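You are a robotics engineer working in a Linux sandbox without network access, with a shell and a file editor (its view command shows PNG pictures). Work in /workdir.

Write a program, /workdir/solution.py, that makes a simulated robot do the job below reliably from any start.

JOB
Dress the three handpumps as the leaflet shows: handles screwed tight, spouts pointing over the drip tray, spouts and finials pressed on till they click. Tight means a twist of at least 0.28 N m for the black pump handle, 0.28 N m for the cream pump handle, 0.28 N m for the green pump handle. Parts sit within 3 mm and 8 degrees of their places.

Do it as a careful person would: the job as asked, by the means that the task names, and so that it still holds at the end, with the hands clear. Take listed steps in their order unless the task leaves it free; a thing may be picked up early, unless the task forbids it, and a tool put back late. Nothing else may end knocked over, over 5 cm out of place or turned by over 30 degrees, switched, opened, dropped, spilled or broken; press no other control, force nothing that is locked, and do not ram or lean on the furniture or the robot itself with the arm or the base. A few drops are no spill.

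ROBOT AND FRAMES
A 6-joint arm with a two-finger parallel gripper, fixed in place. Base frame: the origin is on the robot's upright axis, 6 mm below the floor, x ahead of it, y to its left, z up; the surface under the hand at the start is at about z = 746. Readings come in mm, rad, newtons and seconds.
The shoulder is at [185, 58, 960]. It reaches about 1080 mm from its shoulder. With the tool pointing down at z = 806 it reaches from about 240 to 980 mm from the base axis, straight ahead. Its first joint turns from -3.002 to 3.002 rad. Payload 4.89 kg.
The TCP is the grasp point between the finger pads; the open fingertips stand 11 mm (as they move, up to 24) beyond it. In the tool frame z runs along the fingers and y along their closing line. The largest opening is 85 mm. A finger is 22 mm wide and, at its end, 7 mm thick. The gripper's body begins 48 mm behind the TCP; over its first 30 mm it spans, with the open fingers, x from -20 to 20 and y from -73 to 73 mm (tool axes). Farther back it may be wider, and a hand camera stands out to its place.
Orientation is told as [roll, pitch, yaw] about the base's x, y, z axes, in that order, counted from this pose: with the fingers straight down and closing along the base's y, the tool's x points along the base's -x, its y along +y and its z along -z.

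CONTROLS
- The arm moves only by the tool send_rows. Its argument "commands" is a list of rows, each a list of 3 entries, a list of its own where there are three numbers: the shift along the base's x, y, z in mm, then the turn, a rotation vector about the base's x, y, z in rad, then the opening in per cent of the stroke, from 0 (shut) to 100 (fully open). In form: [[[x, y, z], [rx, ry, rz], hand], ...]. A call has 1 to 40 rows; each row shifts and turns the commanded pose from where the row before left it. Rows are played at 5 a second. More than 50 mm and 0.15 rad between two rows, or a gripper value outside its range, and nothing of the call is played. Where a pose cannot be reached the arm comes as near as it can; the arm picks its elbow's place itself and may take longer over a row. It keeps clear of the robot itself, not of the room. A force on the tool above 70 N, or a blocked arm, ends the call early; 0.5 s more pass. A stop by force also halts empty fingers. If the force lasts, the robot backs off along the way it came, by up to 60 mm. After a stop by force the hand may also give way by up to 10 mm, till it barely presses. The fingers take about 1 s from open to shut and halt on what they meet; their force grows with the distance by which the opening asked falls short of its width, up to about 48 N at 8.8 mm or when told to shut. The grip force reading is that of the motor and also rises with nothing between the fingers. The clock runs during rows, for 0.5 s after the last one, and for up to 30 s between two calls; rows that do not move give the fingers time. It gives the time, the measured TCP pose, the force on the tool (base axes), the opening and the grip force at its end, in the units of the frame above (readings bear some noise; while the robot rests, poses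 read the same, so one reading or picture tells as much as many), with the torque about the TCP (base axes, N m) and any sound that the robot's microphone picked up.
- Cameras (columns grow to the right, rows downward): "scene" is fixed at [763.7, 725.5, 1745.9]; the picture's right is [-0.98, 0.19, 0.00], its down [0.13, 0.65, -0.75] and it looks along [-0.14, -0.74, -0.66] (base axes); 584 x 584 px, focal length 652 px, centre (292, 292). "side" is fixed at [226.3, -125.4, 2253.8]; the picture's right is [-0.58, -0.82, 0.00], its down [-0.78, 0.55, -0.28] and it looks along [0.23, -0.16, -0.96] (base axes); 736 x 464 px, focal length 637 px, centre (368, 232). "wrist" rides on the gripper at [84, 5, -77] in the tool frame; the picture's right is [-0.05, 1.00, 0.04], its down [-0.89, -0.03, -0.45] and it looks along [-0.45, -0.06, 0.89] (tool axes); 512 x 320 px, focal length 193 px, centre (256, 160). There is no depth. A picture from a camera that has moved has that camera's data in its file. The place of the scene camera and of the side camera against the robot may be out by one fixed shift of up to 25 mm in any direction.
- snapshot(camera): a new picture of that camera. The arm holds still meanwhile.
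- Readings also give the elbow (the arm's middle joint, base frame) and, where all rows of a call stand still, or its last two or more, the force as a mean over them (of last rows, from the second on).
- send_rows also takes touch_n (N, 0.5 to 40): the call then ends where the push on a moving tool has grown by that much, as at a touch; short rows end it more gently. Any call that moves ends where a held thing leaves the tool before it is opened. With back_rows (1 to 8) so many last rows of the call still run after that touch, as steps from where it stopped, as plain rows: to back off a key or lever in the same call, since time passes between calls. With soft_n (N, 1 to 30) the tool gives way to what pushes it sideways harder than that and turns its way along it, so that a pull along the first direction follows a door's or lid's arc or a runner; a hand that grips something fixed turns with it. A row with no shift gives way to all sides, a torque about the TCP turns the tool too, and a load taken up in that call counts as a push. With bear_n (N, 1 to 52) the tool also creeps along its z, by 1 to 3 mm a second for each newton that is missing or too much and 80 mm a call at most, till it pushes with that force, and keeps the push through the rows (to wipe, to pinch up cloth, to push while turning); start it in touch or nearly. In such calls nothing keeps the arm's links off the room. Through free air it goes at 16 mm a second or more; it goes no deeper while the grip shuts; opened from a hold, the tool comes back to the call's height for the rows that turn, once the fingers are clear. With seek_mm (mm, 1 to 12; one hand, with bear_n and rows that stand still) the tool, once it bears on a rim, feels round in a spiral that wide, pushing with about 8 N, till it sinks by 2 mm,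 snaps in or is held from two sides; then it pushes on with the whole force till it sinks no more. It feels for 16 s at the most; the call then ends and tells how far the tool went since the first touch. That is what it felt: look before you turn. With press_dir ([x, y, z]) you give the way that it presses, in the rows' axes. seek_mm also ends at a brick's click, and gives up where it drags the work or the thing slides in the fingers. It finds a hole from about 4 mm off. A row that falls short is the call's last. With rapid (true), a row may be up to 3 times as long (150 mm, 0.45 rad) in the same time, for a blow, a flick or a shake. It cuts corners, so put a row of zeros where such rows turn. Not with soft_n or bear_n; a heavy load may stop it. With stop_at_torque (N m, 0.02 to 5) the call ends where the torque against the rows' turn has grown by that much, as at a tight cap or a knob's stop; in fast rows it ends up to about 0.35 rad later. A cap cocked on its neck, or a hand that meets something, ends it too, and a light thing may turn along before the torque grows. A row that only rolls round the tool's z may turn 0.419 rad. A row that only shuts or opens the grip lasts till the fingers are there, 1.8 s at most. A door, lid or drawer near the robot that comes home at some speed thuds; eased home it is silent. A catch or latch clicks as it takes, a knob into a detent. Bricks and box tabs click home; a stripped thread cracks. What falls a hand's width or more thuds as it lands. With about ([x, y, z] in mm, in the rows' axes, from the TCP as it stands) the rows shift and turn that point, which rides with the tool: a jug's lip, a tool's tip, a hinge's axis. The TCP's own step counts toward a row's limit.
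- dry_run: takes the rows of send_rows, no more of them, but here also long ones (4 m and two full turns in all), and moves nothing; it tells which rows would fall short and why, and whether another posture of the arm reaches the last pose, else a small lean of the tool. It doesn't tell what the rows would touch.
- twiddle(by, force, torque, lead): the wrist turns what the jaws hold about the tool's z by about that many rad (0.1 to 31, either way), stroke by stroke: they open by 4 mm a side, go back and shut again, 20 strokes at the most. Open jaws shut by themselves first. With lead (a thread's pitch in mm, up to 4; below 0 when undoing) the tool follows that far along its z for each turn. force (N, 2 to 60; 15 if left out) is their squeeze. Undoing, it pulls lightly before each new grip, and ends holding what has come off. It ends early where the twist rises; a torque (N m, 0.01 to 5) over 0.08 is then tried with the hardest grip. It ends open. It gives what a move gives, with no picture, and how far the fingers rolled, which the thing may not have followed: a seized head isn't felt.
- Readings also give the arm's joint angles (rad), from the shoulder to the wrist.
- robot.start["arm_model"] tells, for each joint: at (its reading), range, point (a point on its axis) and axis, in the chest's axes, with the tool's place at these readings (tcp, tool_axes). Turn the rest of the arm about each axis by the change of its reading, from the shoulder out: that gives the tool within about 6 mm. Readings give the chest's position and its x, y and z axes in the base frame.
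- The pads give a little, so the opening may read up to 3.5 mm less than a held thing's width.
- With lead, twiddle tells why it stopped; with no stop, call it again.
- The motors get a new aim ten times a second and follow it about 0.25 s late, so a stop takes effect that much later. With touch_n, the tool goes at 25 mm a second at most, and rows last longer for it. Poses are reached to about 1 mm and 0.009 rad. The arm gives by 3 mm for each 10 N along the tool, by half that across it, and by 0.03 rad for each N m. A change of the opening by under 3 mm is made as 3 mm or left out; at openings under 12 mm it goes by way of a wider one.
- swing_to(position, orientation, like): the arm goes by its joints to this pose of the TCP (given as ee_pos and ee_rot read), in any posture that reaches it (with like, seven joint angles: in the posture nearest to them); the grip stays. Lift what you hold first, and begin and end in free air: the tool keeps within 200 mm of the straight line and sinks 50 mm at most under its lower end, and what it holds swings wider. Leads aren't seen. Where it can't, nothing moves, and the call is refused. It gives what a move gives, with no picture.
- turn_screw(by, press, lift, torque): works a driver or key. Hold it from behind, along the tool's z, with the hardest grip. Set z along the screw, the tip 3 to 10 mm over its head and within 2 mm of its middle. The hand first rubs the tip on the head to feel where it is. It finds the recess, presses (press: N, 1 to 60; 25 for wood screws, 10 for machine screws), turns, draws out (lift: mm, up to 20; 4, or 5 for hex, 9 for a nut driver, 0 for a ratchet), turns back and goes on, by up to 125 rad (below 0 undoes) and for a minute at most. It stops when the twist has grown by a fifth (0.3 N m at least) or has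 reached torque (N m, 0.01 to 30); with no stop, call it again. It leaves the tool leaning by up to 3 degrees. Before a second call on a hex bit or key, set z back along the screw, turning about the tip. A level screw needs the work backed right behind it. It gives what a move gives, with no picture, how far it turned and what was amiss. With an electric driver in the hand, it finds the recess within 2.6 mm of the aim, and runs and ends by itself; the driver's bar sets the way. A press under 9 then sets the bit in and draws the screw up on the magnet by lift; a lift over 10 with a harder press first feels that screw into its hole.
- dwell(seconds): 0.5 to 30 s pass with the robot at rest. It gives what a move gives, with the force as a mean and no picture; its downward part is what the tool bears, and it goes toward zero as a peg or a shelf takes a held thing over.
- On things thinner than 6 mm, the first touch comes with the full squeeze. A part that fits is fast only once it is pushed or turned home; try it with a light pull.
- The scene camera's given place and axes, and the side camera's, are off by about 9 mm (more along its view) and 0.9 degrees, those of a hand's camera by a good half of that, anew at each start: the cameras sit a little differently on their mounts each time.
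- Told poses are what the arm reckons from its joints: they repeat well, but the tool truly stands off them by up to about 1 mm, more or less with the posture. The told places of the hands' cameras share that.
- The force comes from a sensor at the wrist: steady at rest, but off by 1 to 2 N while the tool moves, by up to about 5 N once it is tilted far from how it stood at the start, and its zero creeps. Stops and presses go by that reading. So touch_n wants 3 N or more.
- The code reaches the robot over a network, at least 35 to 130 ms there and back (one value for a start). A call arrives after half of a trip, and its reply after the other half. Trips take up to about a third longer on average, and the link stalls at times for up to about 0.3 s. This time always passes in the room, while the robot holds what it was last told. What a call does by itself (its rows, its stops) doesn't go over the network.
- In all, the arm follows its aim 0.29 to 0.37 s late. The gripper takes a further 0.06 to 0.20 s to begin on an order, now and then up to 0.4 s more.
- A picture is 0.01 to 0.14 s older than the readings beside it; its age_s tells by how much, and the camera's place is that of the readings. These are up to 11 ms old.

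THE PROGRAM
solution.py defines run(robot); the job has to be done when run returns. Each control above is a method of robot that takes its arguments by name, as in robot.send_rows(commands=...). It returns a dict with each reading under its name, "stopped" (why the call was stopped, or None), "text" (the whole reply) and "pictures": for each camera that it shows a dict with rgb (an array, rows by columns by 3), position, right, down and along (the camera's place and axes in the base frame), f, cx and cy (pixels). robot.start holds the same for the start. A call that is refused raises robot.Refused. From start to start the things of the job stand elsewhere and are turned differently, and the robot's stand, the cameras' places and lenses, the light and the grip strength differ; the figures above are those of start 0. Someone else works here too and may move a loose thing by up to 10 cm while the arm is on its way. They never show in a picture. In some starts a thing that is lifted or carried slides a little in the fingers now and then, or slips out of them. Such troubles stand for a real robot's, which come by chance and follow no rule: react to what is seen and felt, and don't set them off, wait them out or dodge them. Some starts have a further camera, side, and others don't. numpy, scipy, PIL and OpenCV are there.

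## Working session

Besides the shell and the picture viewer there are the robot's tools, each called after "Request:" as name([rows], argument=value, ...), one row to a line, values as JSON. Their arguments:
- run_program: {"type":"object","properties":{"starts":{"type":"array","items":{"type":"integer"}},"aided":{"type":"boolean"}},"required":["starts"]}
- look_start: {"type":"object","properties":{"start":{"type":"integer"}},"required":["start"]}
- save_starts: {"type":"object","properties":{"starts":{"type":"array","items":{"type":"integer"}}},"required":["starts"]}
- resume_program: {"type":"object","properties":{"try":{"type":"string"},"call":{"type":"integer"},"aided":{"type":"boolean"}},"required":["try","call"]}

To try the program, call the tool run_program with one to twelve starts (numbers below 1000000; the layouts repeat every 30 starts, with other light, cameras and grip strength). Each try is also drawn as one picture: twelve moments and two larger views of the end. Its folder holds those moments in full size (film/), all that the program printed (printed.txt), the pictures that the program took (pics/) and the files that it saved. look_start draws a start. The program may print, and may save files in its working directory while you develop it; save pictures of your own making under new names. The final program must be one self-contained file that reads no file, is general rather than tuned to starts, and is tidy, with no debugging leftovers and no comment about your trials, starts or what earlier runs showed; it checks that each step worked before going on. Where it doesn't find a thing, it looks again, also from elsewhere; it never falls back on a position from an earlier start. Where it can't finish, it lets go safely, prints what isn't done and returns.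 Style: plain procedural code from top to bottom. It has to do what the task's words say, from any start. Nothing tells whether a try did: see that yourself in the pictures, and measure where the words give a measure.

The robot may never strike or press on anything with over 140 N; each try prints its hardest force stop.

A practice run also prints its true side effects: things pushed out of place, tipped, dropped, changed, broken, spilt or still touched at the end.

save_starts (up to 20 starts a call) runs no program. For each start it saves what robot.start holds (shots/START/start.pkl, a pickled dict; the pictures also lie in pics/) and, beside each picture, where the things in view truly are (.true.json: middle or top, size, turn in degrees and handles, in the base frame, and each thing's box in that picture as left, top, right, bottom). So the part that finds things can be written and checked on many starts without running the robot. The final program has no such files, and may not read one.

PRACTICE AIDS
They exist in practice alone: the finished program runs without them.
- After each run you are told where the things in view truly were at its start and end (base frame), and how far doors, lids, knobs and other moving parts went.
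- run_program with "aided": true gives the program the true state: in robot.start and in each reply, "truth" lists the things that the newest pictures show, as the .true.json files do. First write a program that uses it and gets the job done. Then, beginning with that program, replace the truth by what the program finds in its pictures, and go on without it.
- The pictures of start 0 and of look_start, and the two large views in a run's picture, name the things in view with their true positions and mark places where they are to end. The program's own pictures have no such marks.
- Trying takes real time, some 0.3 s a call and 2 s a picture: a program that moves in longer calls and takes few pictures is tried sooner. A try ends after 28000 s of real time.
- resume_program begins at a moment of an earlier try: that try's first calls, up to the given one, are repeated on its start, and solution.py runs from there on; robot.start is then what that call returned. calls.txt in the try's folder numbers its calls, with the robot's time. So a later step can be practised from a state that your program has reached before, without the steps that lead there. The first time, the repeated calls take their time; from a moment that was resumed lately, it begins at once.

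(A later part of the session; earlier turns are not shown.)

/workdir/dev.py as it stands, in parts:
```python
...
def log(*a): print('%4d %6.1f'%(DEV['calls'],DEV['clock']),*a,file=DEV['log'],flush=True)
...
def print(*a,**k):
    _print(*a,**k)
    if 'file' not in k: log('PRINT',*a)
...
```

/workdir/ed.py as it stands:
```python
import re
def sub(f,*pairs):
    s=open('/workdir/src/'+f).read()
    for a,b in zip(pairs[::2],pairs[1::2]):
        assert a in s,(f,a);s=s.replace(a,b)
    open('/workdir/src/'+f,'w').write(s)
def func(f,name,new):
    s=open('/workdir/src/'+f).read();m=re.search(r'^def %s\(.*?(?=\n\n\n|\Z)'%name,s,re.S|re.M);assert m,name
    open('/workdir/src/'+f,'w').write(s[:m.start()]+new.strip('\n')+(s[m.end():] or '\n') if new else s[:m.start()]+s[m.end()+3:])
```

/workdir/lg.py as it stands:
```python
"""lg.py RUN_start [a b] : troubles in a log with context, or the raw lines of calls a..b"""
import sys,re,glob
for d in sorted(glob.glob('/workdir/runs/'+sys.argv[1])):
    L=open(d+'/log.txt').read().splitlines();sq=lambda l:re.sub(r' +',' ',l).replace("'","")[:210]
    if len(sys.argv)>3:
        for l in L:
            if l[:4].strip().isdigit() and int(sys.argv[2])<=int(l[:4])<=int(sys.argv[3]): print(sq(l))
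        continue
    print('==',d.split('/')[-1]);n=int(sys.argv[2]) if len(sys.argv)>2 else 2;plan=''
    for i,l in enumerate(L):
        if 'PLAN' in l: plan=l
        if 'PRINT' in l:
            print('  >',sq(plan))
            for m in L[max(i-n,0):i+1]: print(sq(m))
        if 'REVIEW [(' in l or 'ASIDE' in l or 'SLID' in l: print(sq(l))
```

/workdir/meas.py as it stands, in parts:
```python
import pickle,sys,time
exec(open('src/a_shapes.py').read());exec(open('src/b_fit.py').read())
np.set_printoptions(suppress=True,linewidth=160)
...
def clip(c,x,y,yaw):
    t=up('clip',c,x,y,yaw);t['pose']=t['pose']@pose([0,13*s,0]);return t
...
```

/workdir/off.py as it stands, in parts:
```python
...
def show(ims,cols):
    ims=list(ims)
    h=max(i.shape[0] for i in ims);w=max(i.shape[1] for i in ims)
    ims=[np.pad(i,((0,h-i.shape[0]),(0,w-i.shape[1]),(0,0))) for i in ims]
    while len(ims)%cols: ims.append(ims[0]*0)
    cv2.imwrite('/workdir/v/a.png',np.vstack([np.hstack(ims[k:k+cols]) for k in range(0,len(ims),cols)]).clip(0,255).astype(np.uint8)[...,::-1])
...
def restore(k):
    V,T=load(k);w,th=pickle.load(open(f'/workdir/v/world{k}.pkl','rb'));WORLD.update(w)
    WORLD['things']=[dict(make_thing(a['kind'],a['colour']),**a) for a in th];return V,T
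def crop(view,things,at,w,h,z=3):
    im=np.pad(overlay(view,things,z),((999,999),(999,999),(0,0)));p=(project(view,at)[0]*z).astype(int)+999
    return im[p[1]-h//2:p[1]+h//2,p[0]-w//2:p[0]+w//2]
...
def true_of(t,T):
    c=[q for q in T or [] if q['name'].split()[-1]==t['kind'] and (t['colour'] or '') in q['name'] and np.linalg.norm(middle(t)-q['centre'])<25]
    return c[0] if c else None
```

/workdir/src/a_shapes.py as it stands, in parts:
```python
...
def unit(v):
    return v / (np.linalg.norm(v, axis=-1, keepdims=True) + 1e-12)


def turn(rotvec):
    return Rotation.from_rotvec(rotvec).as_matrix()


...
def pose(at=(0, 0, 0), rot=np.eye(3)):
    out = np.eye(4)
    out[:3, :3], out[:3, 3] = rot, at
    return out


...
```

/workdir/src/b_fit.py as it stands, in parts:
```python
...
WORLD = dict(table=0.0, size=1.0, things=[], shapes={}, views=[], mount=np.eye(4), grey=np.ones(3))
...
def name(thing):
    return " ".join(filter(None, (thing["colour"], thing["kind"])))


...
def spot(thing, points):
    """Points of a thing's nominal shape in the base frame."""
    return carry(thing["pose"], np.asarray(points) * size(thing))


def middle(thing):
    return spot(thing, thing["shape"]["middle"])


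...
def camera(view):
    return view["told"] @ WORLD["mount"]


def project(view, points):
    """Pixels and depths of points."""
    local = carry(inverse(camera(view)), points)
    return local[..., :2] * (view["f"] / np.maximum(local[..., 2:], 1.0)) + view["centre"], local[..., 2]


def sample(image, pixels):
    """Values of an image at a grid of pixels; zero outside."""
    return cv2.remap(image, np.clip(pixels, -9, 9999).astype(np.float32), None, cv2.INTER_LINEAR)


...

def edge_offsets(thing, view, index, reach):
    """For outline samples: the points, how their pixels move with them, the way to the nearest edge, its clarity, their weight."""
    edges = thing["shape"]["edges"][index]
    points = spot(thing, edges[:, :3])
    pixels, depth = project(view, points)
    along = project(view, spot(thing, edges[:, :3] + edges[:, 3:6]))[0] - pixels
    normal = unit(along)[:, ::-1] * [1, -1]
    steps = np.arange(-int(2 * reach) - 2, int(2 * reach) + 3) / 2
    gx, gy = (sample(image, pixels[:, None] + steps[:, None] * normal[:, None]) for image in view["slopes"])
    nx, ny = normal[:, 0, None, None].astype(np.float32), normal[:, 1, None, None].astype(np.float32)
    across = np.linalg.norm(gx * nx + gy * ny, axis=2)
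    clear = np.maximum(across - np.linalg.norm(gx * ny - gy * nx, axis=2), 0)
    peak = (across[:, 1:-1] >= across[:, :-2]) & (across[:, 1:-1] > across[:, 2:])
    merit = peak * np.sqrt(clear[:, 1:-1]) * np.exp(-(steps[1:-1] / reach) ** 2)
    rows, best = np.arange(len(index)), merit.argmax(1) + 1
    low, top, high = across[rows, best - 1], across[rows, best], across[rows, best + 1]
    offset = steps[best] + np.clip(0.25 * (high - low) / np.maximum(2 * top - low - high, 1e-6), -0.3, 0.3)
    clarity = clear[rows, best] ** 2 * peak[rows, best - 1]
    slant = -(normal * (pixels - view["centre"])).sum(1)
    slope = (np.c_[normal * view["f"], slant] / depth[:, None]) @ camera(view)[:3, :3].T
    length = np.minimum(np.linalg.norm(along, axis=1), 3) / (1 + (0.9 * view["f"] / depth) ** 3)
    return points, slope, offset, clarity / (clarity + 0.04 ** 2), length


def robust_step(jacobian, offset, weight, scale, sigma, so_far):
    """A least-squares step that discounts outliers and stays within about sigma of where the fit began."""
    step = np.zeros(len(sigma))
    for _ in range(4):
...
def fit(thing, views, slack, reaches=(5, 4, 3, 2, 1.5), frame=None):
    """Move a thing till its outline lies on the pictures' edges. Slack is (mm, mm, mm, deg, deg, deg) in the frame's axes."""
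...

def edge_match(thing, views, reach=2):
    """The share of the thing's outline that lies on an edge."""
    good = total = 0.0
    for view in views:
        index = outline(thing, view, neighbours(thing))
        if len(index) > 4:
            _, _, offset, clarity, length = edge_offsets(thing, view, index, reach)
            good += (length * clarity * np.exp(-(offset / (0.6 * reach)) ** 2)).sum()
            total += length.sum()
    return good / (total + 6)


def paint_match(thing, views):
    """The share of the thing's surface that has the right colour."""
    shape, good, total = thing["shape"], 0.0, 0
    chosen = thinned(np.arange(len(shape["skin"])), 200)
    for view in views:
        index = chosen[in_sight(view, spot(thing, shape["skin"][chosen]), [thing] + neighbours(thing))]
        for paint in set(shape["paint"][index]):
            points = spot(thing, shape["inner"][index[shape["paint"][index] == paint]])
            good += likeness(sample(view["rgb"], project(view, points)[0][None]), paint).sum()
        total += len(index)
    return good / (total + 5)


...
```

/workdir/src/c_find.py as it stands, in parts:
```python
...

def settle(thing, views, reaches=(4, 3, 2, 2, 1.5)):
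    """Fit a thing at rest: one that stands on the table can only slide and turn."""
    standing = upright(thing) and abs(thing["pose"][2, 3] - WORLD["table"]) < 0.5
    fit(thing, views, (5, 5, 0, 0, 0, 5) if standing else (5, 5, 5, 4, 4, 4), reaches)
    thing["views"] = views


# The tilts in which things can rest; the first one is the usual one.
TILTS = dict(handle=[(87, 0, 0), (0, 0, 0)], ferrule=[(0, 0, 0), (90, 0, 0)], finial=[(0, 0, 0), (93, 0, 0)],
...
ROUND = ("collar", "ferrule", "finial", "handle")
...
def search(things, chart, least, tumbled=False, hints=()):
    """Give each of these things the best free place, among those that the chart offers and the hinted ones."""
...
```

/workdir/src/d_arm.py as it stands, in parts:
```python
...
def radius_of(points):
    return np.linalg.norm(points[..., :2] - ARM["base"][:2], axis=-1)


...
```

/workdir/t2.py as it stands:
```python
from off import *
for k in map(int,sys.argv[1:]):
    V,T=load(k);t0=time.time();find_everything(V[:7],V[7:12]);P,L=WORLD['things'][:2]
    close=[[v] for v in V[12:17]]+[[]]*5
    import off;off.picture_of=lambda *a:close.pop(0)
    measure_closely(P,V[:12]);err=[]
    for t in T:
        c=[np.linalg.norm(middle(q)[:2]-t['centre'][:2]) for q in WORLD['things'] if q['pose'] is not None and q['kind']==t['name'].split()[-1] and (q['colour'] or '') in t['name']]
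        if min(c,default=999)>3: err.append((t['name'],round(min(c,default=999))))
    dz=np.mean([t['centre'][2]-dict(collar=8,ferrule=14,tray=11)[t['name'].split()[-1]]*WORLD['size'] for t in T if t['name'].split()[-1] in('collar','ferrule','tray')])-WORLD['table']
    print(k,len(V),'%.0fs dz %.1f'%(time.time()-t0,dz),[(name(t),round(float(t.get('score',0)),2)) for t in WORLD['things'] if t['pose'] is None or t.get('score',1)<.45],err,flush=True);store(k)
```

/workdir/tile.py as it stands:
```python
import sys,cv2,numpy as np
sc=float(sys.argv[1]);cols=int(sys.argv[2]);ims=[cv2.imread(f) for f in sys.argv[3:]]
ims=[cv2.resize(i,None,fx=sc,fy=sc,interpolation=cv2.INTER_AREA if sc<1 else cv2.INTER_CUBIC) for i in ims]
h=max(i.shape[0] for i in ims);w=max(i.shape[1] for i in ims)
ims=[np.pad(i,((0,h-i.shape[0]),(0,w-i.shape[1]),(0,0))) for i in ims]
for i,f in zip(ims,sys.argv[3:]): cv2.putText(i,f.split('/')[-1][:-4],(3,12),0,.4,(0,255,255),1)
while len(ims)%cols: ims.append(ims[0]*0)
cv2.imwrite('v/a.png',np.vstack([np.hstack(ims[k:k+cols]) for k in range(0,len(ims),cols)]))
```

```bash
cd /workdir && python3 lg.py 019_start0 35 100 | cut -c1-170; python3 lg.py 019_start0 216 224| cut -c1-170; ls runs/019_start0/*.jpg | head -20
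```

```text
 35 76.7 FILL tray (0, 120.8, 4)
 35 76.7 PLAN tray seat c2 0/0 hold (0, 28, 14) open 20/18 r 481 cpu 2
 36 84.0 . (10, array([-138.3, 88.2, -89.3])) p [448.7, -282.3, 860.3] F [0.0, 0.2, 0.1] T [-0.05, 0.02, -0.01] w 20.3 
 37 84.0 check tray moved(tool) [ 0.1 -0.1 0. ] [0. 0. 0.] edge 0.76 paint 0.86 TRUE-est(tool) [0.7 0. 1.1] tilt 0/0 yaw -0
 38 88.4 . (18, array([ 0. , -0.1, -81.5])) {touch_n: 6} p [449.3, -282.1, 779.1] F [0.0, 0.1, 0.6] T [-0.03, 0.01, -0.02] w 20.3 
 39 89.5 . (2, array([ 0.9, 0.8, -0. ])) {touch_n: 6} p [450.5, -281.4, 779.3] F [-0.1, 0.2, 0.2] T [-0.05, -0.02, 0.01] w 20.3 
 40 89.5 check tray moved(tool) [ 0. -0. 0.] [-0. -0. 0.] edge 0.58 paint 0.81 TRUE-est(tool) [0.6 0. 1.1] tilt 0/0 yaw -0
 41 90.7 . (2, array([-0.3, 0.1, -0.2])) {touch_n: 6} p [449.3, -281.1, 779.5] F [-0.3, 0.1, 0.1] T [0.0, -0.05, -0.02] w 20.3 
 42 91.8 . (2, array([ 0.9, -0.2, -0.4])) {touch_n: 6} p [450.5, -281.5, 778.2] F [0.1, 0.2, 0.4] T [-0.03, 0.02, 0.0] w 20.3 
 43 93.4 . (2, array([0., 0., 0.])) p [450.5, -281.4, 778.2] F [-0.6, 0.0, 0.2] T [-0.04, -0.05, -0.05] w 2.9 
 44 95.7 . (8, array([ 0., 0., 30.])) p [450.2, -281.4, 808.2] F [0.0, 0.1, -1.3] T [-0.01, 0.01, -0.02] w 2.9 
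 45 102.3 . (29, array([ 194.5, -183.4, 60. ])) p [645.8, -464.7, 868.3] F [-1.0, 0.5, -0.4] T [-0.12, -0.16, -0.03] w 2.9 
 46 102.3 inhand tray moved(tool) [0. 0. 0.] [0. 0. 0.] edge 0.33 paint 0.69 TRUE-est(tool) [-0.3 0.8 6.3] tilt 0/0 yaw 0
 47 106.3 . (16, array([ 0. , 0. , -70.7])) {touch_n: 5} p [645.4, -464.9, 797.5] F [-0.4, 0.3, -0.5] T [-0.07, -0.1, -0.01] w 2.9 
 48 106.3 inhand tray moved(tool) [0. 0. 0.] [0. 0. 0.] edge 0.40 paint 0.68 TRUE-est(tool) [-1.3 0.9 6.5] tilt 1/0 yaw 0
 49 108.3 . (10, array([ 0. , 0. , -20.6])) {touch_n: 4} p [645.5, -465.3, 789.2] F [-0.2, 0.3, 0.8] T [-0.11, 0.01, -0.01] w 2.9 stopped in row 6: the force on the tool 
 50 113.6 . (5, array([0., 0., 0.])) {bear_n: 8, seek_mm: 3, press_dir: [0, 0, -1]} p [643.6, -464.9, 789.1] F [-0.1, 0.3, 0.1] T [-0.06, -0.11, 0.01] w 2.9 stopped in ro
 51 114.7 . (6, array([ 0. , 0. , -11.8])) {touch_n: 4} p [643.6, -465.0, 789.1] F [-0.1, 0.0, 0.4] T [-0.04, -0.1, 0.01] w 2.9 stopped in row 3: the force on the tool ch
 52 119.3 . (5, array([0., 0., 0.])) {bear_n: 8, seek_mm: 5, press_dir: [0, 0, -1]} p [646.2, -465.1, 789.2] F [-0.9, 0.9, 1.4] T [-0.1, -0.1, 0.0] w 2.9 stopped in row 5
 53 120.4 . (6, array([ 0. , 0. , -12.1])) {touch_n: 4} p [646.2, -465.1, 789.2] F [-0.4, 0.2, 0.4] T [-0.07, -0.08, 0.0] w 2.9 stopped in row 3: the force on the tool ch
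 54 122.1 . (5, array([ 0. , 0. , 18.4])) p [646.0, -465.1, 807.3] F [-0.3, 0.5, -1.8] T [-0.08, -0.08, 0.0] w 2.9 
 55 123.5 . (4, array([ -1.2, 0.2, -10.1])) {touch_n: 5} p [645.3, -465.1, 796.8] F [0.1, 0.3, -0.7] T [-0.07, -0.02, 0.01] w 2.9 
 56 123.5 inhand tray moved(tool) [0. 0. 0.] [0. 0. 0.] edge 0.38 paint 0.63 TRUE-est(tool) [-1.1 0.7 5.6] tilt 0/0 yaw 0
 57 125.3 . (9, array([ 0. , 0. , -19.7])) {touch_n: 4} p [645.5, -465.0, 789.2] F [0.1, 0.2, 1.0] T [-0.08, -0.01, 0.0] w 2.9 stopped in row 6: the force on the tool cha
 58 131.4 . (5, array([0., 0., 0.])) {bear_n: 8, seek_mm: 3, press_dir: [0, 0, -1]} p [644.9, -463.5, 789.0] F [-0.5, -0.1, 0.0] T [-0.13, 0.01, 0.0] w 2.9 stopped in row
 59 132.5 . (6, array([ 0., 0., -12.])) {touch_n: 4} p [644.9, -463.5, 789.0] F [-0.4, 0.2, 0.1] T [-0.12, -0.02, -0.01] w 2.9 stopped in row 3: the force on the tool cha
 60 137.8 . (5, array([0., 0., 0.])) {bear_n: 8, seek_mm: 5, press_dir: [0, 0, -1]} p [645.5, -466.1, 789.2] F [0.0, 0.9, 0.0] T [-0.11, -0.05, -0.05] w 2.9 stopped in ro
 61 138.9 . (6, array([ 0. , 0. , -12.4])) {touch_n: 4} p [645.5, -466.1, 789.2] F [0.0, 0.5, 0.0] T [-0.08, -0.04, -0.05] w 2.9 stopped in row 3: the force on the tool c
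 62 140.5 . (5, array([ 0. , 0. , 18.2])) p [645.5, -466.2, 807.2] F [-0.6, 0.3, -0.6] T [-0.07, -0.1, 0.0] w 2.9 
 63 141.8 . (3, array([-0.5, 1.2, -9.8])) {touch_n: 5} p [645.4, -465.1, 796.8] F [0.0, 0.3, -0.9] T [-0.08, -0.03, 0.0] w 2.9 
 64 141.8 inhand tray moved(tool) [0. 0. 0.] [0. 0. 0.] edge 0.37 paint 0.62 TRUE-est(tool) [-1.1 0.6 5.6] tilt 0/0 yaw 0
 65 143.5 . (9, array([ 0. , 0. , -19.7])) {touch_n: 4} p [645.5, -465.2, 789.0] F [-0.4, 0.2, 1.2] T [-0.23, 0.15, -0.04] w 2.9 stopped in row 6: the force on the tool c
 66 148.9 . (5, array([0., 0., 0.])) {bear_n: 8, seek_mm: 3, press_dir: [0, 0, -1]} p [643.4, -464.7, 788.9] F [0.7, 0.3, 0.6] T [-0.08, 0.0, 0.04] w 2.9 stopped in row 5
 67 150.0 . (6, array([ 0. , 0. , -11.5])) {touch_n: 4} p [643.5, -464.8, 788.9] F [0.7, -0.1, 0.4] T [-0.07, 0.05, 0.05] w 2.9 stopped in row 3: the force on the tool ch
 68 154.6 . (5, array([0., 0., 0.])) {bear_n: 8, seek_mm: 5, press_dir: [0, 0, -1]} p [646.4, -464.9, 789.1] F [-0.4, 0.1, -0.1] T [-0.05, -0.05, 0.01] w 2.9 stopped in r
 69 155.7 . (6, array([ 0., 0., -12.])) {touch_n: 4} p [646.3, -464.8, 789.1] F [-0.3, 0.1, 0.5] T [-0.05, -0.02, 0.01] w 2.9 stopped in row 3: the force on the tool chan
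 70 157.3 . (5, array([ 0. , 0. , 18.5])) p [646.7, -464.8, 808.0] F [-0.3, 0.6, -1.0] T [-0.12, -0.06, -0.02] w 2.9 
 70 157.3 INSERTED tray [ 1.9 0.2 25.9] [ 0.1 -0.3 -0.2]
 70 157.3 PRINT Trouble with the tray: the tray did not go into its seat.
 71 164.1 . (30, array([-229.3, 218.2, 60.6])) p [417.8, -246.9, 867.6] F [0.2, 0.3, -0.9] T [-0.04, 0.05, 0.01] w 2.9 
 72 164.1 inhand tray moved(tool) [0. 0. 0.] [0. 0. 0.] edge 0.32 paint 0.64 TRUE-est(tool) [-0. 0.8 5.4] tilt 1/0 yaw 0
 73 168.4 . (18, array([ 0., 0., -82.])) {touch_n: 6} p [417.8, -246.8, 786.3] F [-0.1, 0.5, -0.2] T [-0.06, 0.03, -0.01] w 2.9 
 74 169.4 . (2, array([-0.8, 0.2, -0.1])) {touch_n: 6} p [416.4, -246.6, 786.1] F [-0.2, 0.6, -1.0] T [-0.08, 0.0, -0.01] w 2.9 
 75 170.8 . (8, array([ 0., 0., -16.])) {touch_n: 4} p [416.6, -246.4, 783.0] F [0.0, 0.5, 0.5] T [-0.07, 0.0, 0.0] w 2.9 stopped in row 4: the force on the tool changed 
 76 172.3 . (2, array([0., 0., 0.])) p [416.6, -246.5, 783.0] F [0.1, 0.3, 0.3] T [-0.06, 0.03, 0.01] w 18.7 
 77 174.1 . (6, array([ 0., 0., 40.])) p [416.3, -246.4, 823.0] F [-0.9, 0.1, -0.2] T [-0.02, -0.11, -0.03] w 18.7 
 78 180.4 . (28, array([ 51.3, 1. , 178.7])) p [467.8, -245.6, 1002.1] F [0.2, 1.0, -0.3] T [-0.14, 0.01, 0.0] w 18.7 
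 80 184.2 . (15, array([-75.8, 36.2, -8.4])) p [391.9, -209.6, 993.3] F [0.2, 0.2, 0.5] T [-0.04, 0.02, 0.01] w 18.7 
 82 187.9 . (15, array([ 20. , -65.3, 8.4])) p [411.9, -274.9, 1001.9] F [-0.6, 0.1, 0.3] T [-0.01, -0.06, -0.02] w 18.7 
 83 187.9 REVIEW []
 83 187.9 PLAN tray seat c2 0/0 hold (0, -28, 14) open 20/18 r 486 cpu 2
 84 193.0 . (9, array([ 50.7, 1.9, -141. ])) p [462.6, -272.9, 860.5] F [0.4, 0.5, 0.6] T [-0.08, 0.05, -0.01] w 18.7 
 85 193.0 check tray moved(tool) [-0.1 0.1 0. ] [0. 0. 0.] edge 0.73 paint 0.56 TRUE-est(tool) [0.7 0.1 1.1] tilt 0/0 yaw -1
 86 197.4 . (18, array([ -0.1, 0.1, -81.5])) {touch_n: 6} p [462.7, -272.9, 779.4] F [-0.5, 0.5, 0.2] T [-0.1, -0.07, -0.02] w 18.7 
 87 197.4 check tray moved(tool) [-0. 0.1 0. ] [-0. 0. -0.] edge 0.63 paint 0.14 TRUE-est(tool) [0.7 0. 1.1] tilt 0/0 yaw -1
 88 198.6 . (2, array([-0.1, 0.4, -0.3])) {touch_n: 6} p [462.7, -272.8, 778.5] F [-0.1, 0.3, 0.4] T [-0.07, -0.02, -0.01] w 18.7 
 89 200.2 . (2, array([0., 0., 0.])) p [462.7, -272.8, 778.5] F [0.0, 0.1, 0.1] T [-0.02, -0.03, -0.03] w 2.9 
 90 202.4 . (8, array([ 0., 0., 30.])) p [462.1, -272.2, 808.9] F [0.2, 0.4, -1.2] T [-0.09, 0.0, 0.01] w 2.9 
 91 206.1 . (15, array([ 182.3, -192.2, 60. ])) p [645.1, -465.1, 869.2] F [-0.1, 0.4, -0.5] T [-0.08, -0.02, 0.02] w 2.9 
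 92 206.1 inhand tray moved(tool) [0. 0. 0.] [0. 0. 0.] edge 0.65 paint 0.00 TRUE-est(tool) [ 0.9 -0.9 0.7] tilt 0/0 yaw 0
 93 210.1 . (16, array([ 0. , 0. , -70.7])) {touch_n: 5} p [644.3, -464.9, 798.3] F [-0.3, 0.4, -0.6] T [-0.08, -0.05, -0.01] w 2.9 
 94 211.1 . (2, array([ 0.7, -0.1, -0.5])) {touch_n: 6} p [645.4, -464.6, 797.2] F [-0.4, 0.3, -0.2] T [-0.08, -0.08, -0.01] w 2.9 
 95 211.1 inhand tray moved(tool) [0. 0. 0.] [0. 0. 0.] edge 0.60 paint 0.00 TRUE-est(tool) [ 0.6 -0.4 0.8] tilt 0/0 yaw -1
 96 213.5 . (9, array([ 0. , 0. , -19.9])) {touch_n: 4} p [645.7, -464.3, 784.4] F [-0.1, 0.4, 0.8] T [0.04, -0.13, 0.02] w 2.9 stopped in row 8: the force on the tool ch
 96 213.5 INSERTED tray [0.8 0.7 2.1] [-0. 0. -0.2]
 97 214.9 . (2, array([0., 0., 0.])) p [645.7, -464.3, 784.4] F [0.1, 0.6, 0.7] T [-0.11, 0.0, 0.0] w 18.0 
 98 216.8 . (6, array([ 0., 0., 40.])) p [645.5, -464.4, 824.1] F [-0.3, 0.3, -0.2] T [-0.07, -0.05, -0.01] w 18.0 
 98 216.8 FILL grid (0, 120.8, 6)
 98 216.8 PLAN grid seat c3 0/0 hold (-55, 0, 23) open 29/27 r 662 cpu 0
 99 223.4 . (28, array([-227.7, -92.8, 36.2])) p [417.3, -557.5, 860.2] F [0.2, 0.0, 0.6] T [0.01, 0.04, -0.02] w 30.1 
 100 223.4 check grid moved(tool) [0.1 0.1 0. ] [-0. -0. 0.] edge 0.80 paint 0.92 TRUE-est(tool) [0.1 0.6 0.8] tilt 0/0 yaw 0
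 216 480.5 . (6, array([ 0., 0., 40.])) p [535.8, -370.1, 840.8] F [-1.0, -0.4, -0.4] T [0.02, -0.07, 0.02] w 67.7 
 216 480.5 FILL collar (110, 0, 28)
 216 480.5 PLAN collar seat c6 33/33 hold (0, 0, 5) open 69/67 r 996 cpu 1
 217 488.0 . (27, array([470.1, 59.7, 16.1])) p [1006.0, -310.7, 856.8] F [-0.2, 0.0, -0.2] T [-0.02, -0.01, -0.03] w 70.4 
 218 488.0 check collar moved(tool) [ 0.2 -0.1 -0.2] [0.1 0. 0.1] edge 0.85 paint 0.78 TRUE-est(tool) [0.3 0.1 1.5] tilt 0/0 yaw -149
 219 492.4 . (18, array([ -0.3, 0.1, -84.8])) {touch_n: 6} p [1006.2, -310.2, 771.9] F [-0.2, 0.7, 0.1] T [-0.08, -0.01, -0.05] w 70.4 
 220 492.4 check collar moved(tool) [-0. 0. 0.] [-0.1 -0. -0.2] edge 0.70 paint 0.60 TRUE-est(tool) [0.3 0.1 1.5] tilt 0/0 yaw -149
 221 493.7 . (2, array([ 0.1, -0.3, 0.2])) {touch_n: 6} p [1006.1, -310.3, 771.9] F [-0.2, 0.7, -0.2] T [-0.11, -0.02, -0.06] w 70.4 
 222 495.3 . (2, array([0., 0., 0.])) p [1006.2, -310.2, 772.0] F [0.5, 0.9, 0.3] T [-0.14, 0.05, -0.1] w 49.7 
 223 496.9 . (8, array([ 0., 0., 30.])) p [1006.2, -310.5, 797.6] F [0.3, 0.5, 0.0] T [-0.07, 0.05, -0.09] w 30.8 stopped in row 6: the held thing left the tool; the comm
 223 496.9 PRINT Trouble with the collar: the collar slipped out of the fingers.
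 224 500.8 . (16, array([-218.1, 92.3, 204.1])) p [788.4, -218.0, 1002.1] F [0.3, 0.0, 0.0] T [-0.03, 0.04, 0.01] w 0.0 
runs/019_start0/d0037_check_tray.jpg
runs/019_start0/d0040_check_tray.jpg
runs/019_start0/d0046_inhand_tray.jpg
runs/019_start0/d0048_inhand_tray.jpg
runs/019_start0/d0056_inhand_tray.jpg
runs/019_start0/d0064_inhand_tray.jpg
runs/019_start0/d0072_inhand_tray.jpg
runs/019_start0/d0083_review0.jpg
runs/019_start0/d0083_review1.jpg
runs/019_start0/d0083_review2.jpg
runs/019_start0/d0085_check_tray.jpg
runs/019_start0/d0087_check_tray.jpg
runs/019_start0/d0092_inhand_tray.jpg
runs/019_start0/d0095_inhand_tray.jpg
runs/019_start0/d0100_check_grid.jpg
runs/019_start0/d0103_check_grid.jpg
runs/019_start0/d0109_inhand_grid.jpg
runs/019_start0/d0111_inhand_grid.jpg
runs/019_start0/d0116_check_spout.jpg
runs/019_start0/d0119_check_spout.jpg
```

```bash
cd /workdir && cat > sl.py <<'E'
import sys,re,glob,numpy as np
for d in sorted(glob.glob('/workdir/runs/'+sys.argv[1])):
    last=None
    for l in open(d+'/log.txt'):
        if 'PLAN' in l: last=None
        m=re.search(r'inhand (.*?) moved.*edge (\S+) paint (\S+) TRUE-est\(tool\) \[(.*?)\] tilt (\S+)/(\S+) yaw (\S+)',l)
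        if m:
            e=np.array(m[4].split(),float)
            if (np.linalg.norm(e)>2.6 or abs(float(m[5])-float(m[6]))>2) and (last is None or np.linalg.norm(e-last)>2): print(d[14:],l[:4],*m.groups());last=e
E
python3 sl.py '01[89]*'; python3 lg.py 019_start25 120 142 | cut -c1-190
```

```text
018_start0   97 spout 0.45 0.59   5.8  -0.2 -14.7 0 9 1
018_start25   93 spout 0.31 0.64  2.9  1.2 -2.4 0 0 0
018_start25   96 spout 0.31 0.51  5.   0.4 -9.1 1 9 0
018_start26  189 spout 0.40 0.65   6.1   1.1 -16.  1 9 0
018_start27   94 spout 0.34 0.66  1.9  0.7 -2.6 1 0 1
019_start0   46 tray 0.33 0.69 -0.3  0.8  6.3 0 0 0
 120 274.6 . (6, array([ 0., 0., 40.])) p [576.6, -514.9, 875.2] F [0.4, 0.4, 0.3] T [-0.06, 0.05, -0.07] w 25.9 
 120 274.6 FILL spout (110, 55, 30.5)
 120 274.6 PLAN spout seat c10 0/1 hold (0, 0, 135) open 28/26 r 825 cpu 2
 121 283.9 . (30, array([-270. , -271.7, 91.4])) p [306.8, -786.9, 966.2] F [0.3, 0.2, 0.0] T [-0.05, 0.05, -0.01] w 28.8 
 122 283.9 check spout moved(tool) [-0.5 -0.1 -0.4] [ 0.2 -0.5 -0.2] edge 0.71 paint 0.69 
 123 288.1 . (16, array([ -0.1, -0.1, -72. ])) {touch_n: 6} p [306.7, -786.9, 894.7] F [0.1, -0.2, 0.2] T [0.01, 0.01, -0.01] w 28.8 
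 124 288.1 check spout moved(tool) [-0.4 -0.1 -0.9] [ 0.1 -0.2 -0. ] edge 0.67 paint 0.73 
 125 289.4 . (2, array([-0.2, -0. , 0.9])) {touch_n: 6} p [306.9, -787.0, 895.9] F [0.0, 0.2, -0.2] T [-0.05, -0.01, -0.01] w 28.8 
 126 291.4 . (2, array([0., 0., 0.])) p [306.8, -787.1, 895.8] F [-0.1, -0.2, 0.0] T [-0.03, 0.03, -0.01] w 9.5 
 127 292.5 . (2, array([-2.4, 2.4, 0.1])) p [304.2, -784.4, 895.4] F [-0.3, -0.5, 0.0] T [-0.04, 0.01, -0.02] w 9.5 
 128 294.8 . (8, array([ 0., 0., 30.])) p [304.5, -784.4, 925.6] F [0.1, 0.1, -1.1] T [-0.03, 0.03, -0.03] w 9.5 
 129 298.4 . (14, array([198. , 190.7, 45.8])) p [502.5, -594.0, 971.6] F [-0.1, -0.1, -0.7] T [-0.01, 0.0, -0.01] w 9.5 
 130 298.4 inhand spout moved(tool) [0. 0. 0.] [0. 0. 0.] edge 0.41 paint 0.82 
 131 301.1 . (9, array([ 0. , 0. , -36.9])) {touch_n: 5} p [502.1, -594.1, 934.6] F [0.0, -0.2, -0.4] T [0.03, 0.03, 0.01] w 9.5 
 132 301.1 inhand spout moved(tool) [0. 0. 0.] [0. 0. 0.] edge 0.44 paint 0.81 
 133 303.2 . (13, array([ 0. , 0. , -27.9])) {touch_n: 4} p [502.3, -593.8, 925.0] F [0.0, -0.2, 0.1] T [0.06, 0.03, 0.0] w 9.5 stopped in row 7: the force on the tool changed by as much as 
 134 306.7 . (5, array([0., 0., 0.])) {bear_n: 8, seek_mm: 3, press_dir: [0, 0, -1]} p [501.6, -594.3, 912.5] F [0.5, 0.0, 1.3] T [0.0, 0.01, 0.0] w 9.5 stopped in row 5: it sank and bears a
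 135 307.9 . (4, array([ 0. , 0. , -5.8])) {touch_n: 4} p [501.6, -594.3, 912.5] F [0.2, -0.1, 0.5] T [-0.01, 0.0, 0.01] w 9.5 stopped in row 3: the force on the tool changed by as much as w
 135 307.9 INSERTED spout [-0.2 0.6 0.8] [ 0.5 -0.3 -0.3]
 136 309.4 . (2, array([0., 0., 0.])) p [501.6, -594.2, 912.5] F [0.4, -0.1, -0.1] T [-0.01, 0.05, 0.0] w 26.5 
 137 311.4 . (6, array([ 0., 0., 40.])) p [501.8, -594.2, 952.6] F [0.1, -0.2, -0.4] T [-0.01, 0.02, -0.03] w 26.5 
 138 318.6 . (27, array([-1.5, 2.6, 33.9])) p [499.7, -592.2, 986.3] F [0.9, 0.0, 0.7] T [0.01, 0.13, -0.05] w 26.5 
 139 318.6 check spout moved(tool) [ 1.9 0.5 -0.1] [ 1.2 -3.3 -0.6] edge 0.57 paint 0.60 
 140 326.0 . (32, array([ -0.4, 0.5, -153.4])) {touch_n: 6} p [499.5, -592.0, 834.3] F [0.8, 0.6, 1.0] T [-0.04, 0.13, -0.07] w 26.5 
 141 327.1 . (2, array([ 0.2, 0.8, -1.2])) {touch_n: 6} p [499.6, -591.1, 833.6] F [0.6, 0.3, 0.7] T [-0.03, 0.09, -0.07] w 26.5 
 142 327.1 check spout moved(tool) [-1.4 0.1 -2.6] [-0.1 -1.5 -0. ] edge 0.07 paint 0.16 
 142 327.1 PRINT Trouble with the spout: the spout is not where it was.
```

```bash
cd /workdir && python3 tile.py 0.6 3 runs/019_start25/d012[2-9]*.jpg runs/019_start25/d01[34]*.jpg; ls runs/019_start25/d01[234]*
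```

```text
runs/019_start25/d0122_check_spout.jpg
runs/019_start25/d0124_check_spout.jpg
runs/019_start25/d0130_inhand_spout.jpg
runs/019_start25/d0132_inhand_spout.jpg
runs/019_start25/d0139_check_spout.jpg
runs/019_start25/d0142_check_spout.jpg
runs/019_start25/d0148_review0.jpg
runs/019_start25/d0148_review1.jpg
runs/019_start25/d0148_review2.jpg
```

View /workdir/v/a.png

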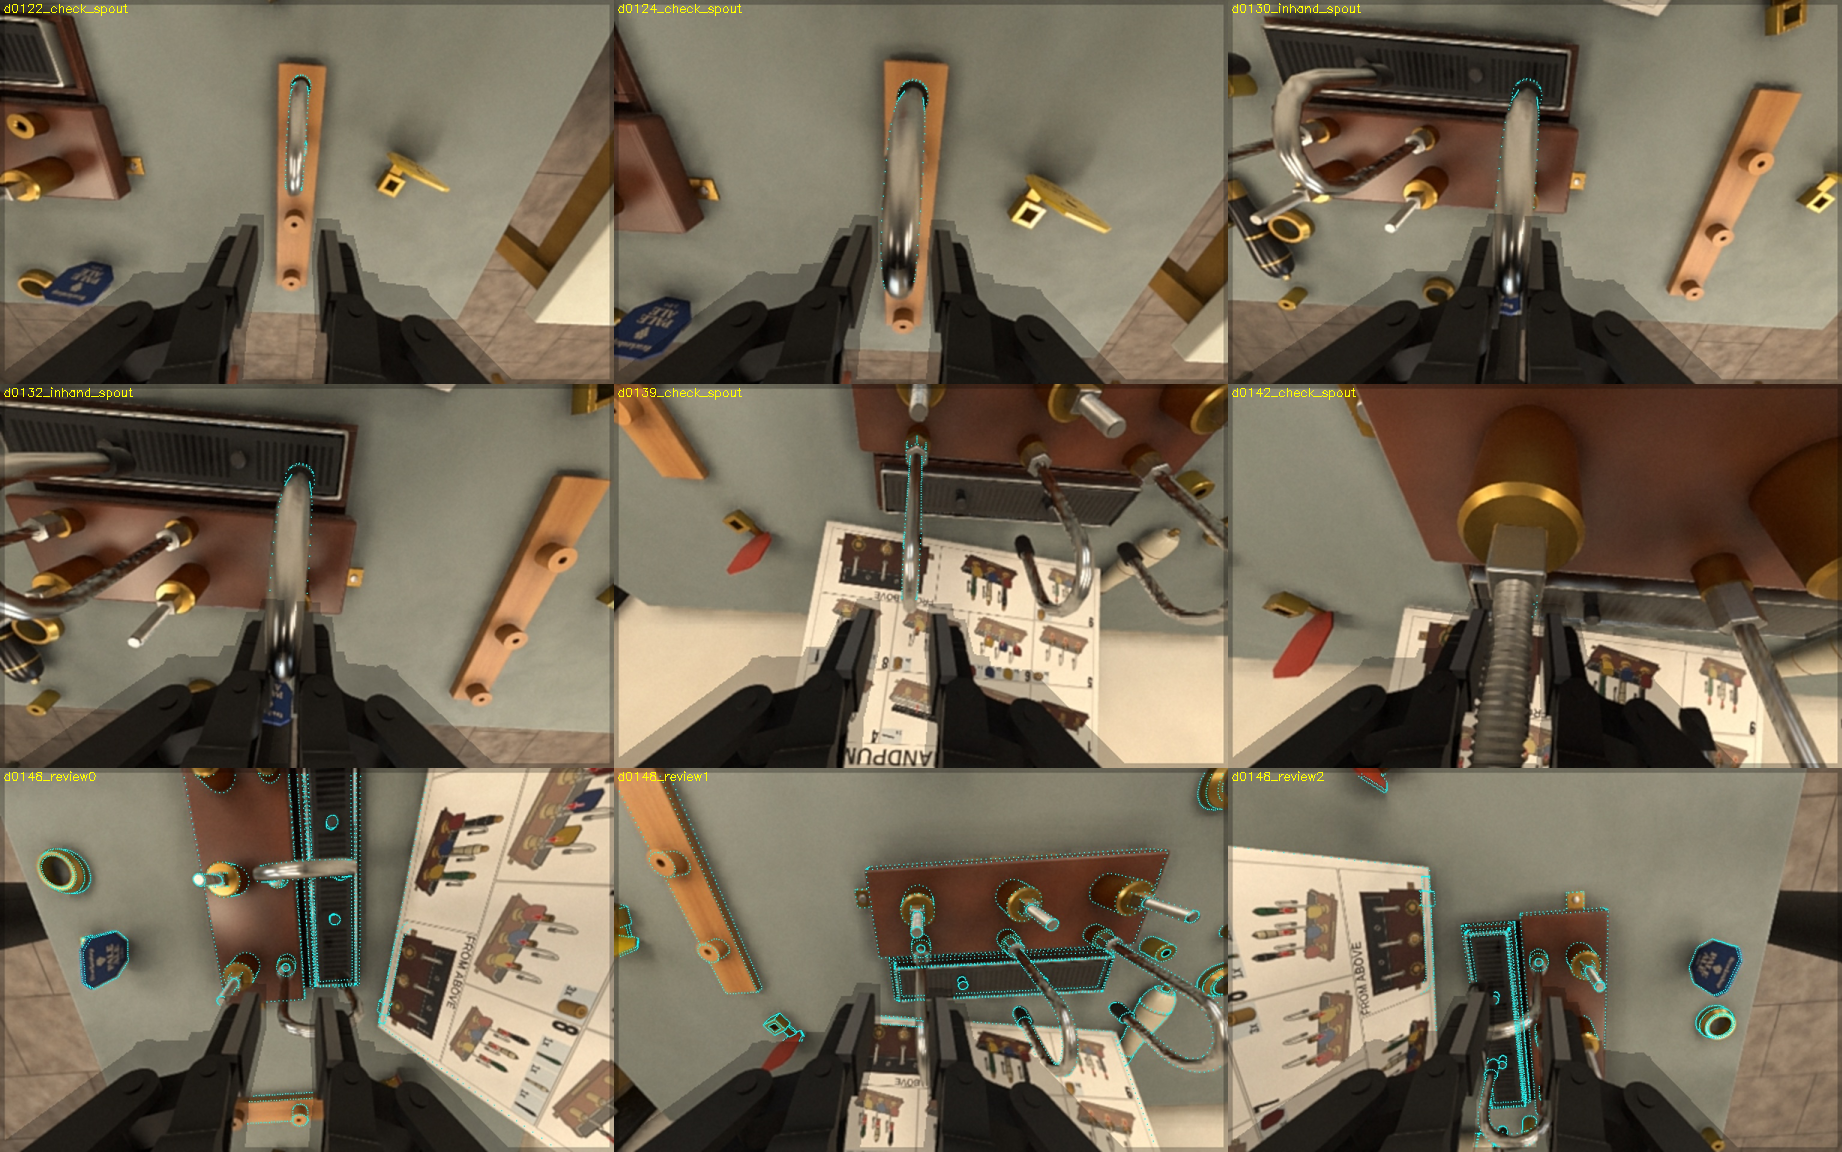

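```bash
cd /workdir
python3 - <<'E'
from ed import *
func('b_fit.py','edge_offsets','''
def edge_offsets(thing, view, index, reach):
    """For outline samples: the points, how their pixels move with them, the way to the nearest edge, its clarity, their weight.

    Close to the camera a millimetre counts as one pixel, as the shapes are no truer than that.
    """
    edges = thing["shape"]["edges"][index]
    points = spot(thing, edges[:, :3])
    pixels, depth = project(view, points)
    zoom = np.clip(view["f"] / depth, 1, 3)[:, None]
    along = project(view, spot(thing, edges[:, :3] + edges[:, 3:6]))[0] - pixels
    normal = unit(along)[:, ::-1] * [1, -1]
    steps = np.arange(-int(2 * reach) - 2, int(2 * reach) + 3) / 2
    gx, gy = (sample(image, pixels[:, None] + steps[:, None] * (normal * zoom)[:, None]) for image in view["slopes"])
    nx, ny = normal[:, 0, None, None].astype(np.float32), normal[:, 1, None, None].astype(np.float32)
    across = np.linalg.norm(gx * nx + gy * ny, axis=2)
    clear = np.maximum(across - np.linalg.norm(gx * ny - gy * nx, axis=2), 0)
    peak = (across[:, 1:-1] >= across[:, :-2]) & (across[:, 1:-1] > across[:, 2:])
    merit = peak * np.sqrt(clear[:, 1:-1]) * np.exp(-(steps[1:-1] / reach) ** 2)
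    rows, best = np.arange(len(index)), merit.argmax(1) + 1
    low, top, high = across[rows, best - 1], across[rows, best], across[rows, best + 1]
    offset = steps[best] + np.clip(0.25 * (high - low) / np.maximum(2 * top - low - high, 1e-6), -0.3, 0.3)
    clarity = clear[rows, best] ** 2 * peak[rows, best - 1]
    slant = -(normal * (pixels - view["centre"])).sum(1)
    slope = (np.c_[normal * view["f"], slant] / depth[:, None] / zoom) @ camera(view)[:3, :3].T
    return points, slope, offset, clarity / (clarity + 0.04 ** 2), np.minimum(np.linalg.norm(along / zoom ** 2, axis=1), 3)
''')
sub('b_fit.py','''def edge_match(thing, views, reach=2):
    """The share of the thing's outline that lies on an edge."""''','''def edge_match(thing, views, reach=2, unseen=0.0):
    """The share of the thing's outline that lies on an edge; it tends to the last argument where little of it is in sight."""''','return good / (total + 6)','return (good + 25 * unseen) / (total + 25)',
'def paint_match(thing, views):','def paint_match(thing, views, unseen=0.0):','return good / (total + 5)','return (good + 5 * unseen) / (total + 5)')
func('c_find.py','settle','''
def settle(thing, views, reaches=(4, 3, 2, 2, 1.5)):
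    """Fit a thing at rest: one that stands on the table can only slide and turn."""
    spin = 0 if thing["kind"] in ROUND else 5
    standing = abs(thing["pose"][2, 2]) > 0.9999 and abs(spot(thing, thing["shape"]["corners"])[:, 2].min() - WORLD["table"]) < 0.5
    fit(thing, views, (5, 5, 0, 0, 0, spin) if standing else (5, 5, 5, 4, 4, spin), reaches, pose(middle(thing), thing["pose"][:3, :3]))
    thing["views"] = views
''')
E
git -C /workdir status >/dev/null 2>&1 || (git init -q . && printf 'runs/\nshots/\nv/\nstart*/\n*.pkl\n__pycache__\n' > .gitignore); git add -A >/dev/null 2>&1; git commit -qm "wip" >/dev/null 2>&1
export OMP_NUM_THREADS=1 OPENBLAS_NUM_THREADS=1; ls runs/*/survey.pkl | wc -l
(python3 t2.py 0 1 2 4 5 6 7 8 9 10 11 12 13 > /tmp/a.txt 2>&1 &  python3 t2.py 14 15 16 17 18 19 20 21 22 24 25 26 27 > /tmp/b.txt 2>&1; wait); cat /tmp/a.txt /tmp/b.txt
```

```text
32
0 17 37s dz -1.2 [] []
1 17 35s dz 0.4 [('spout rack', 0.4), ('peg board', 0.42)] []
2 12 33s dz 4.1 [] []
4 12 34s dz 7.0 [('peg board', 0.43), ('spout', 0.44), ('finial', 0.39)] []
5 12 36s dz 1.4 [] []
6 12 35s dz 4.9 [] []
7 12 34s dz -0.4 [] []
8 12 40s dz -0.6 [] []
9 12 32s dz -1.9 [] []
10 12 33s dz -6.1 [] []
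11 12 33s dz 0.4 [] []
12 18 34s dz -1.0 [('spout', 0.44)] []
13 12 30s dz 7.6 [] []
14 18 34s dz 0.3 [] []
15 12 33s dz -2.3 [('spout rack', 0.44)] []
16 18 34s dz -0.3 [] []
17 18 34s dz -0.0 [] []
18 18 34s dz 0.9 [] []
19 18 35s dz -0.7 [('black handle', 0.43), ('cream handle', 0.42)] []
20 18 33s dz -0.2 [] []
21 18 35s dz -0.4 [] []
22 18 34s dz -0.1 [] []
24 18 31s dz 0.4 [('spout rack', 0.42), ('peg board', 0.43)] []
25 17 33s dz 0.3 [('tray', 0.44), ('finial', 0.4), ('green handle', 0.39)] [('pillar collar', 4), ('black pump handle', 3), ('cream pump handle', 4)]
26 17 35s dz -0.2 [('spout rack', 0.43), ('peg board', 0.42), ('finial', 0.43)] []
27 18 32s dz 0.1 [('green handle', 0.44)] []bash: git: command not found
```

```bash
cd /workdir && rm -f .gitignore; mkdir -p bak && cp -r src bak/1; export OMP_NUM_THREADS=1 OPENBLAS_NUM_THREADS=1; cat > t7.py <<'E'
from off import *
V,T=restore(25);ims=[]
print(WORLD['mount'][:3,3],WORLD['table'],WORLD['size'])
for t in WORLD['things']:
    q=true_of(t,T)
    if q: print(name(t),q['centre']-middle(t),round(t['score'],2),round(float(radius_of(middle(t)))))
    if q and np.linalg.norm((q['centre']-middle(t))[:2])>3 or name(t)=='green handle':
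        ims+=[crop(v,WORLD['things'],middle(t),330,270,3) for v in t['views'][:5]]
show(ims,5)
E
python3 t7.py
```

```text
[ 0.8  -1.29  4.78] 740.8893185524151 0.9824118069595422
tray [ 0.18 -0.27  0.45] 0.44 741
grid [ 1.64 -2.32  0.62] 0.62 562
spout [ 0.84 -0.75  1.3 ] 0.51 665
collar [ 0.79 -0.7   0.2 ] 0.58 896
ferrule [ 2.27 -1.61  0.36] 0.58 509
finial [ 1.85 -1.5   0.87] 0.53 753
collar [ 3.1  -2.03  0.2 ] 0.49 461
ferrule [ 2.12 -0.62  0.36] 0.58 610
finial [ 1.81 -2.03  0.87] 0.51 814
collar [ 1.29 -1.15  0.2 ] 0.49 621
ferrule [ 0.87 -0.97  0.36] 0.57 797
red clip [ 0.35 -0.78  0.76] 0.56 950
blue clip [ 2.02 -2.17  0.76] 0.53 488
yellow clip [ 0.77 -0.92  0.76] 0.56 856
black handle [ 2.81 -1.71 -0.96] 0.52 625
cream handle [ 2.68 -2.54  0.34] 0.57 935
```

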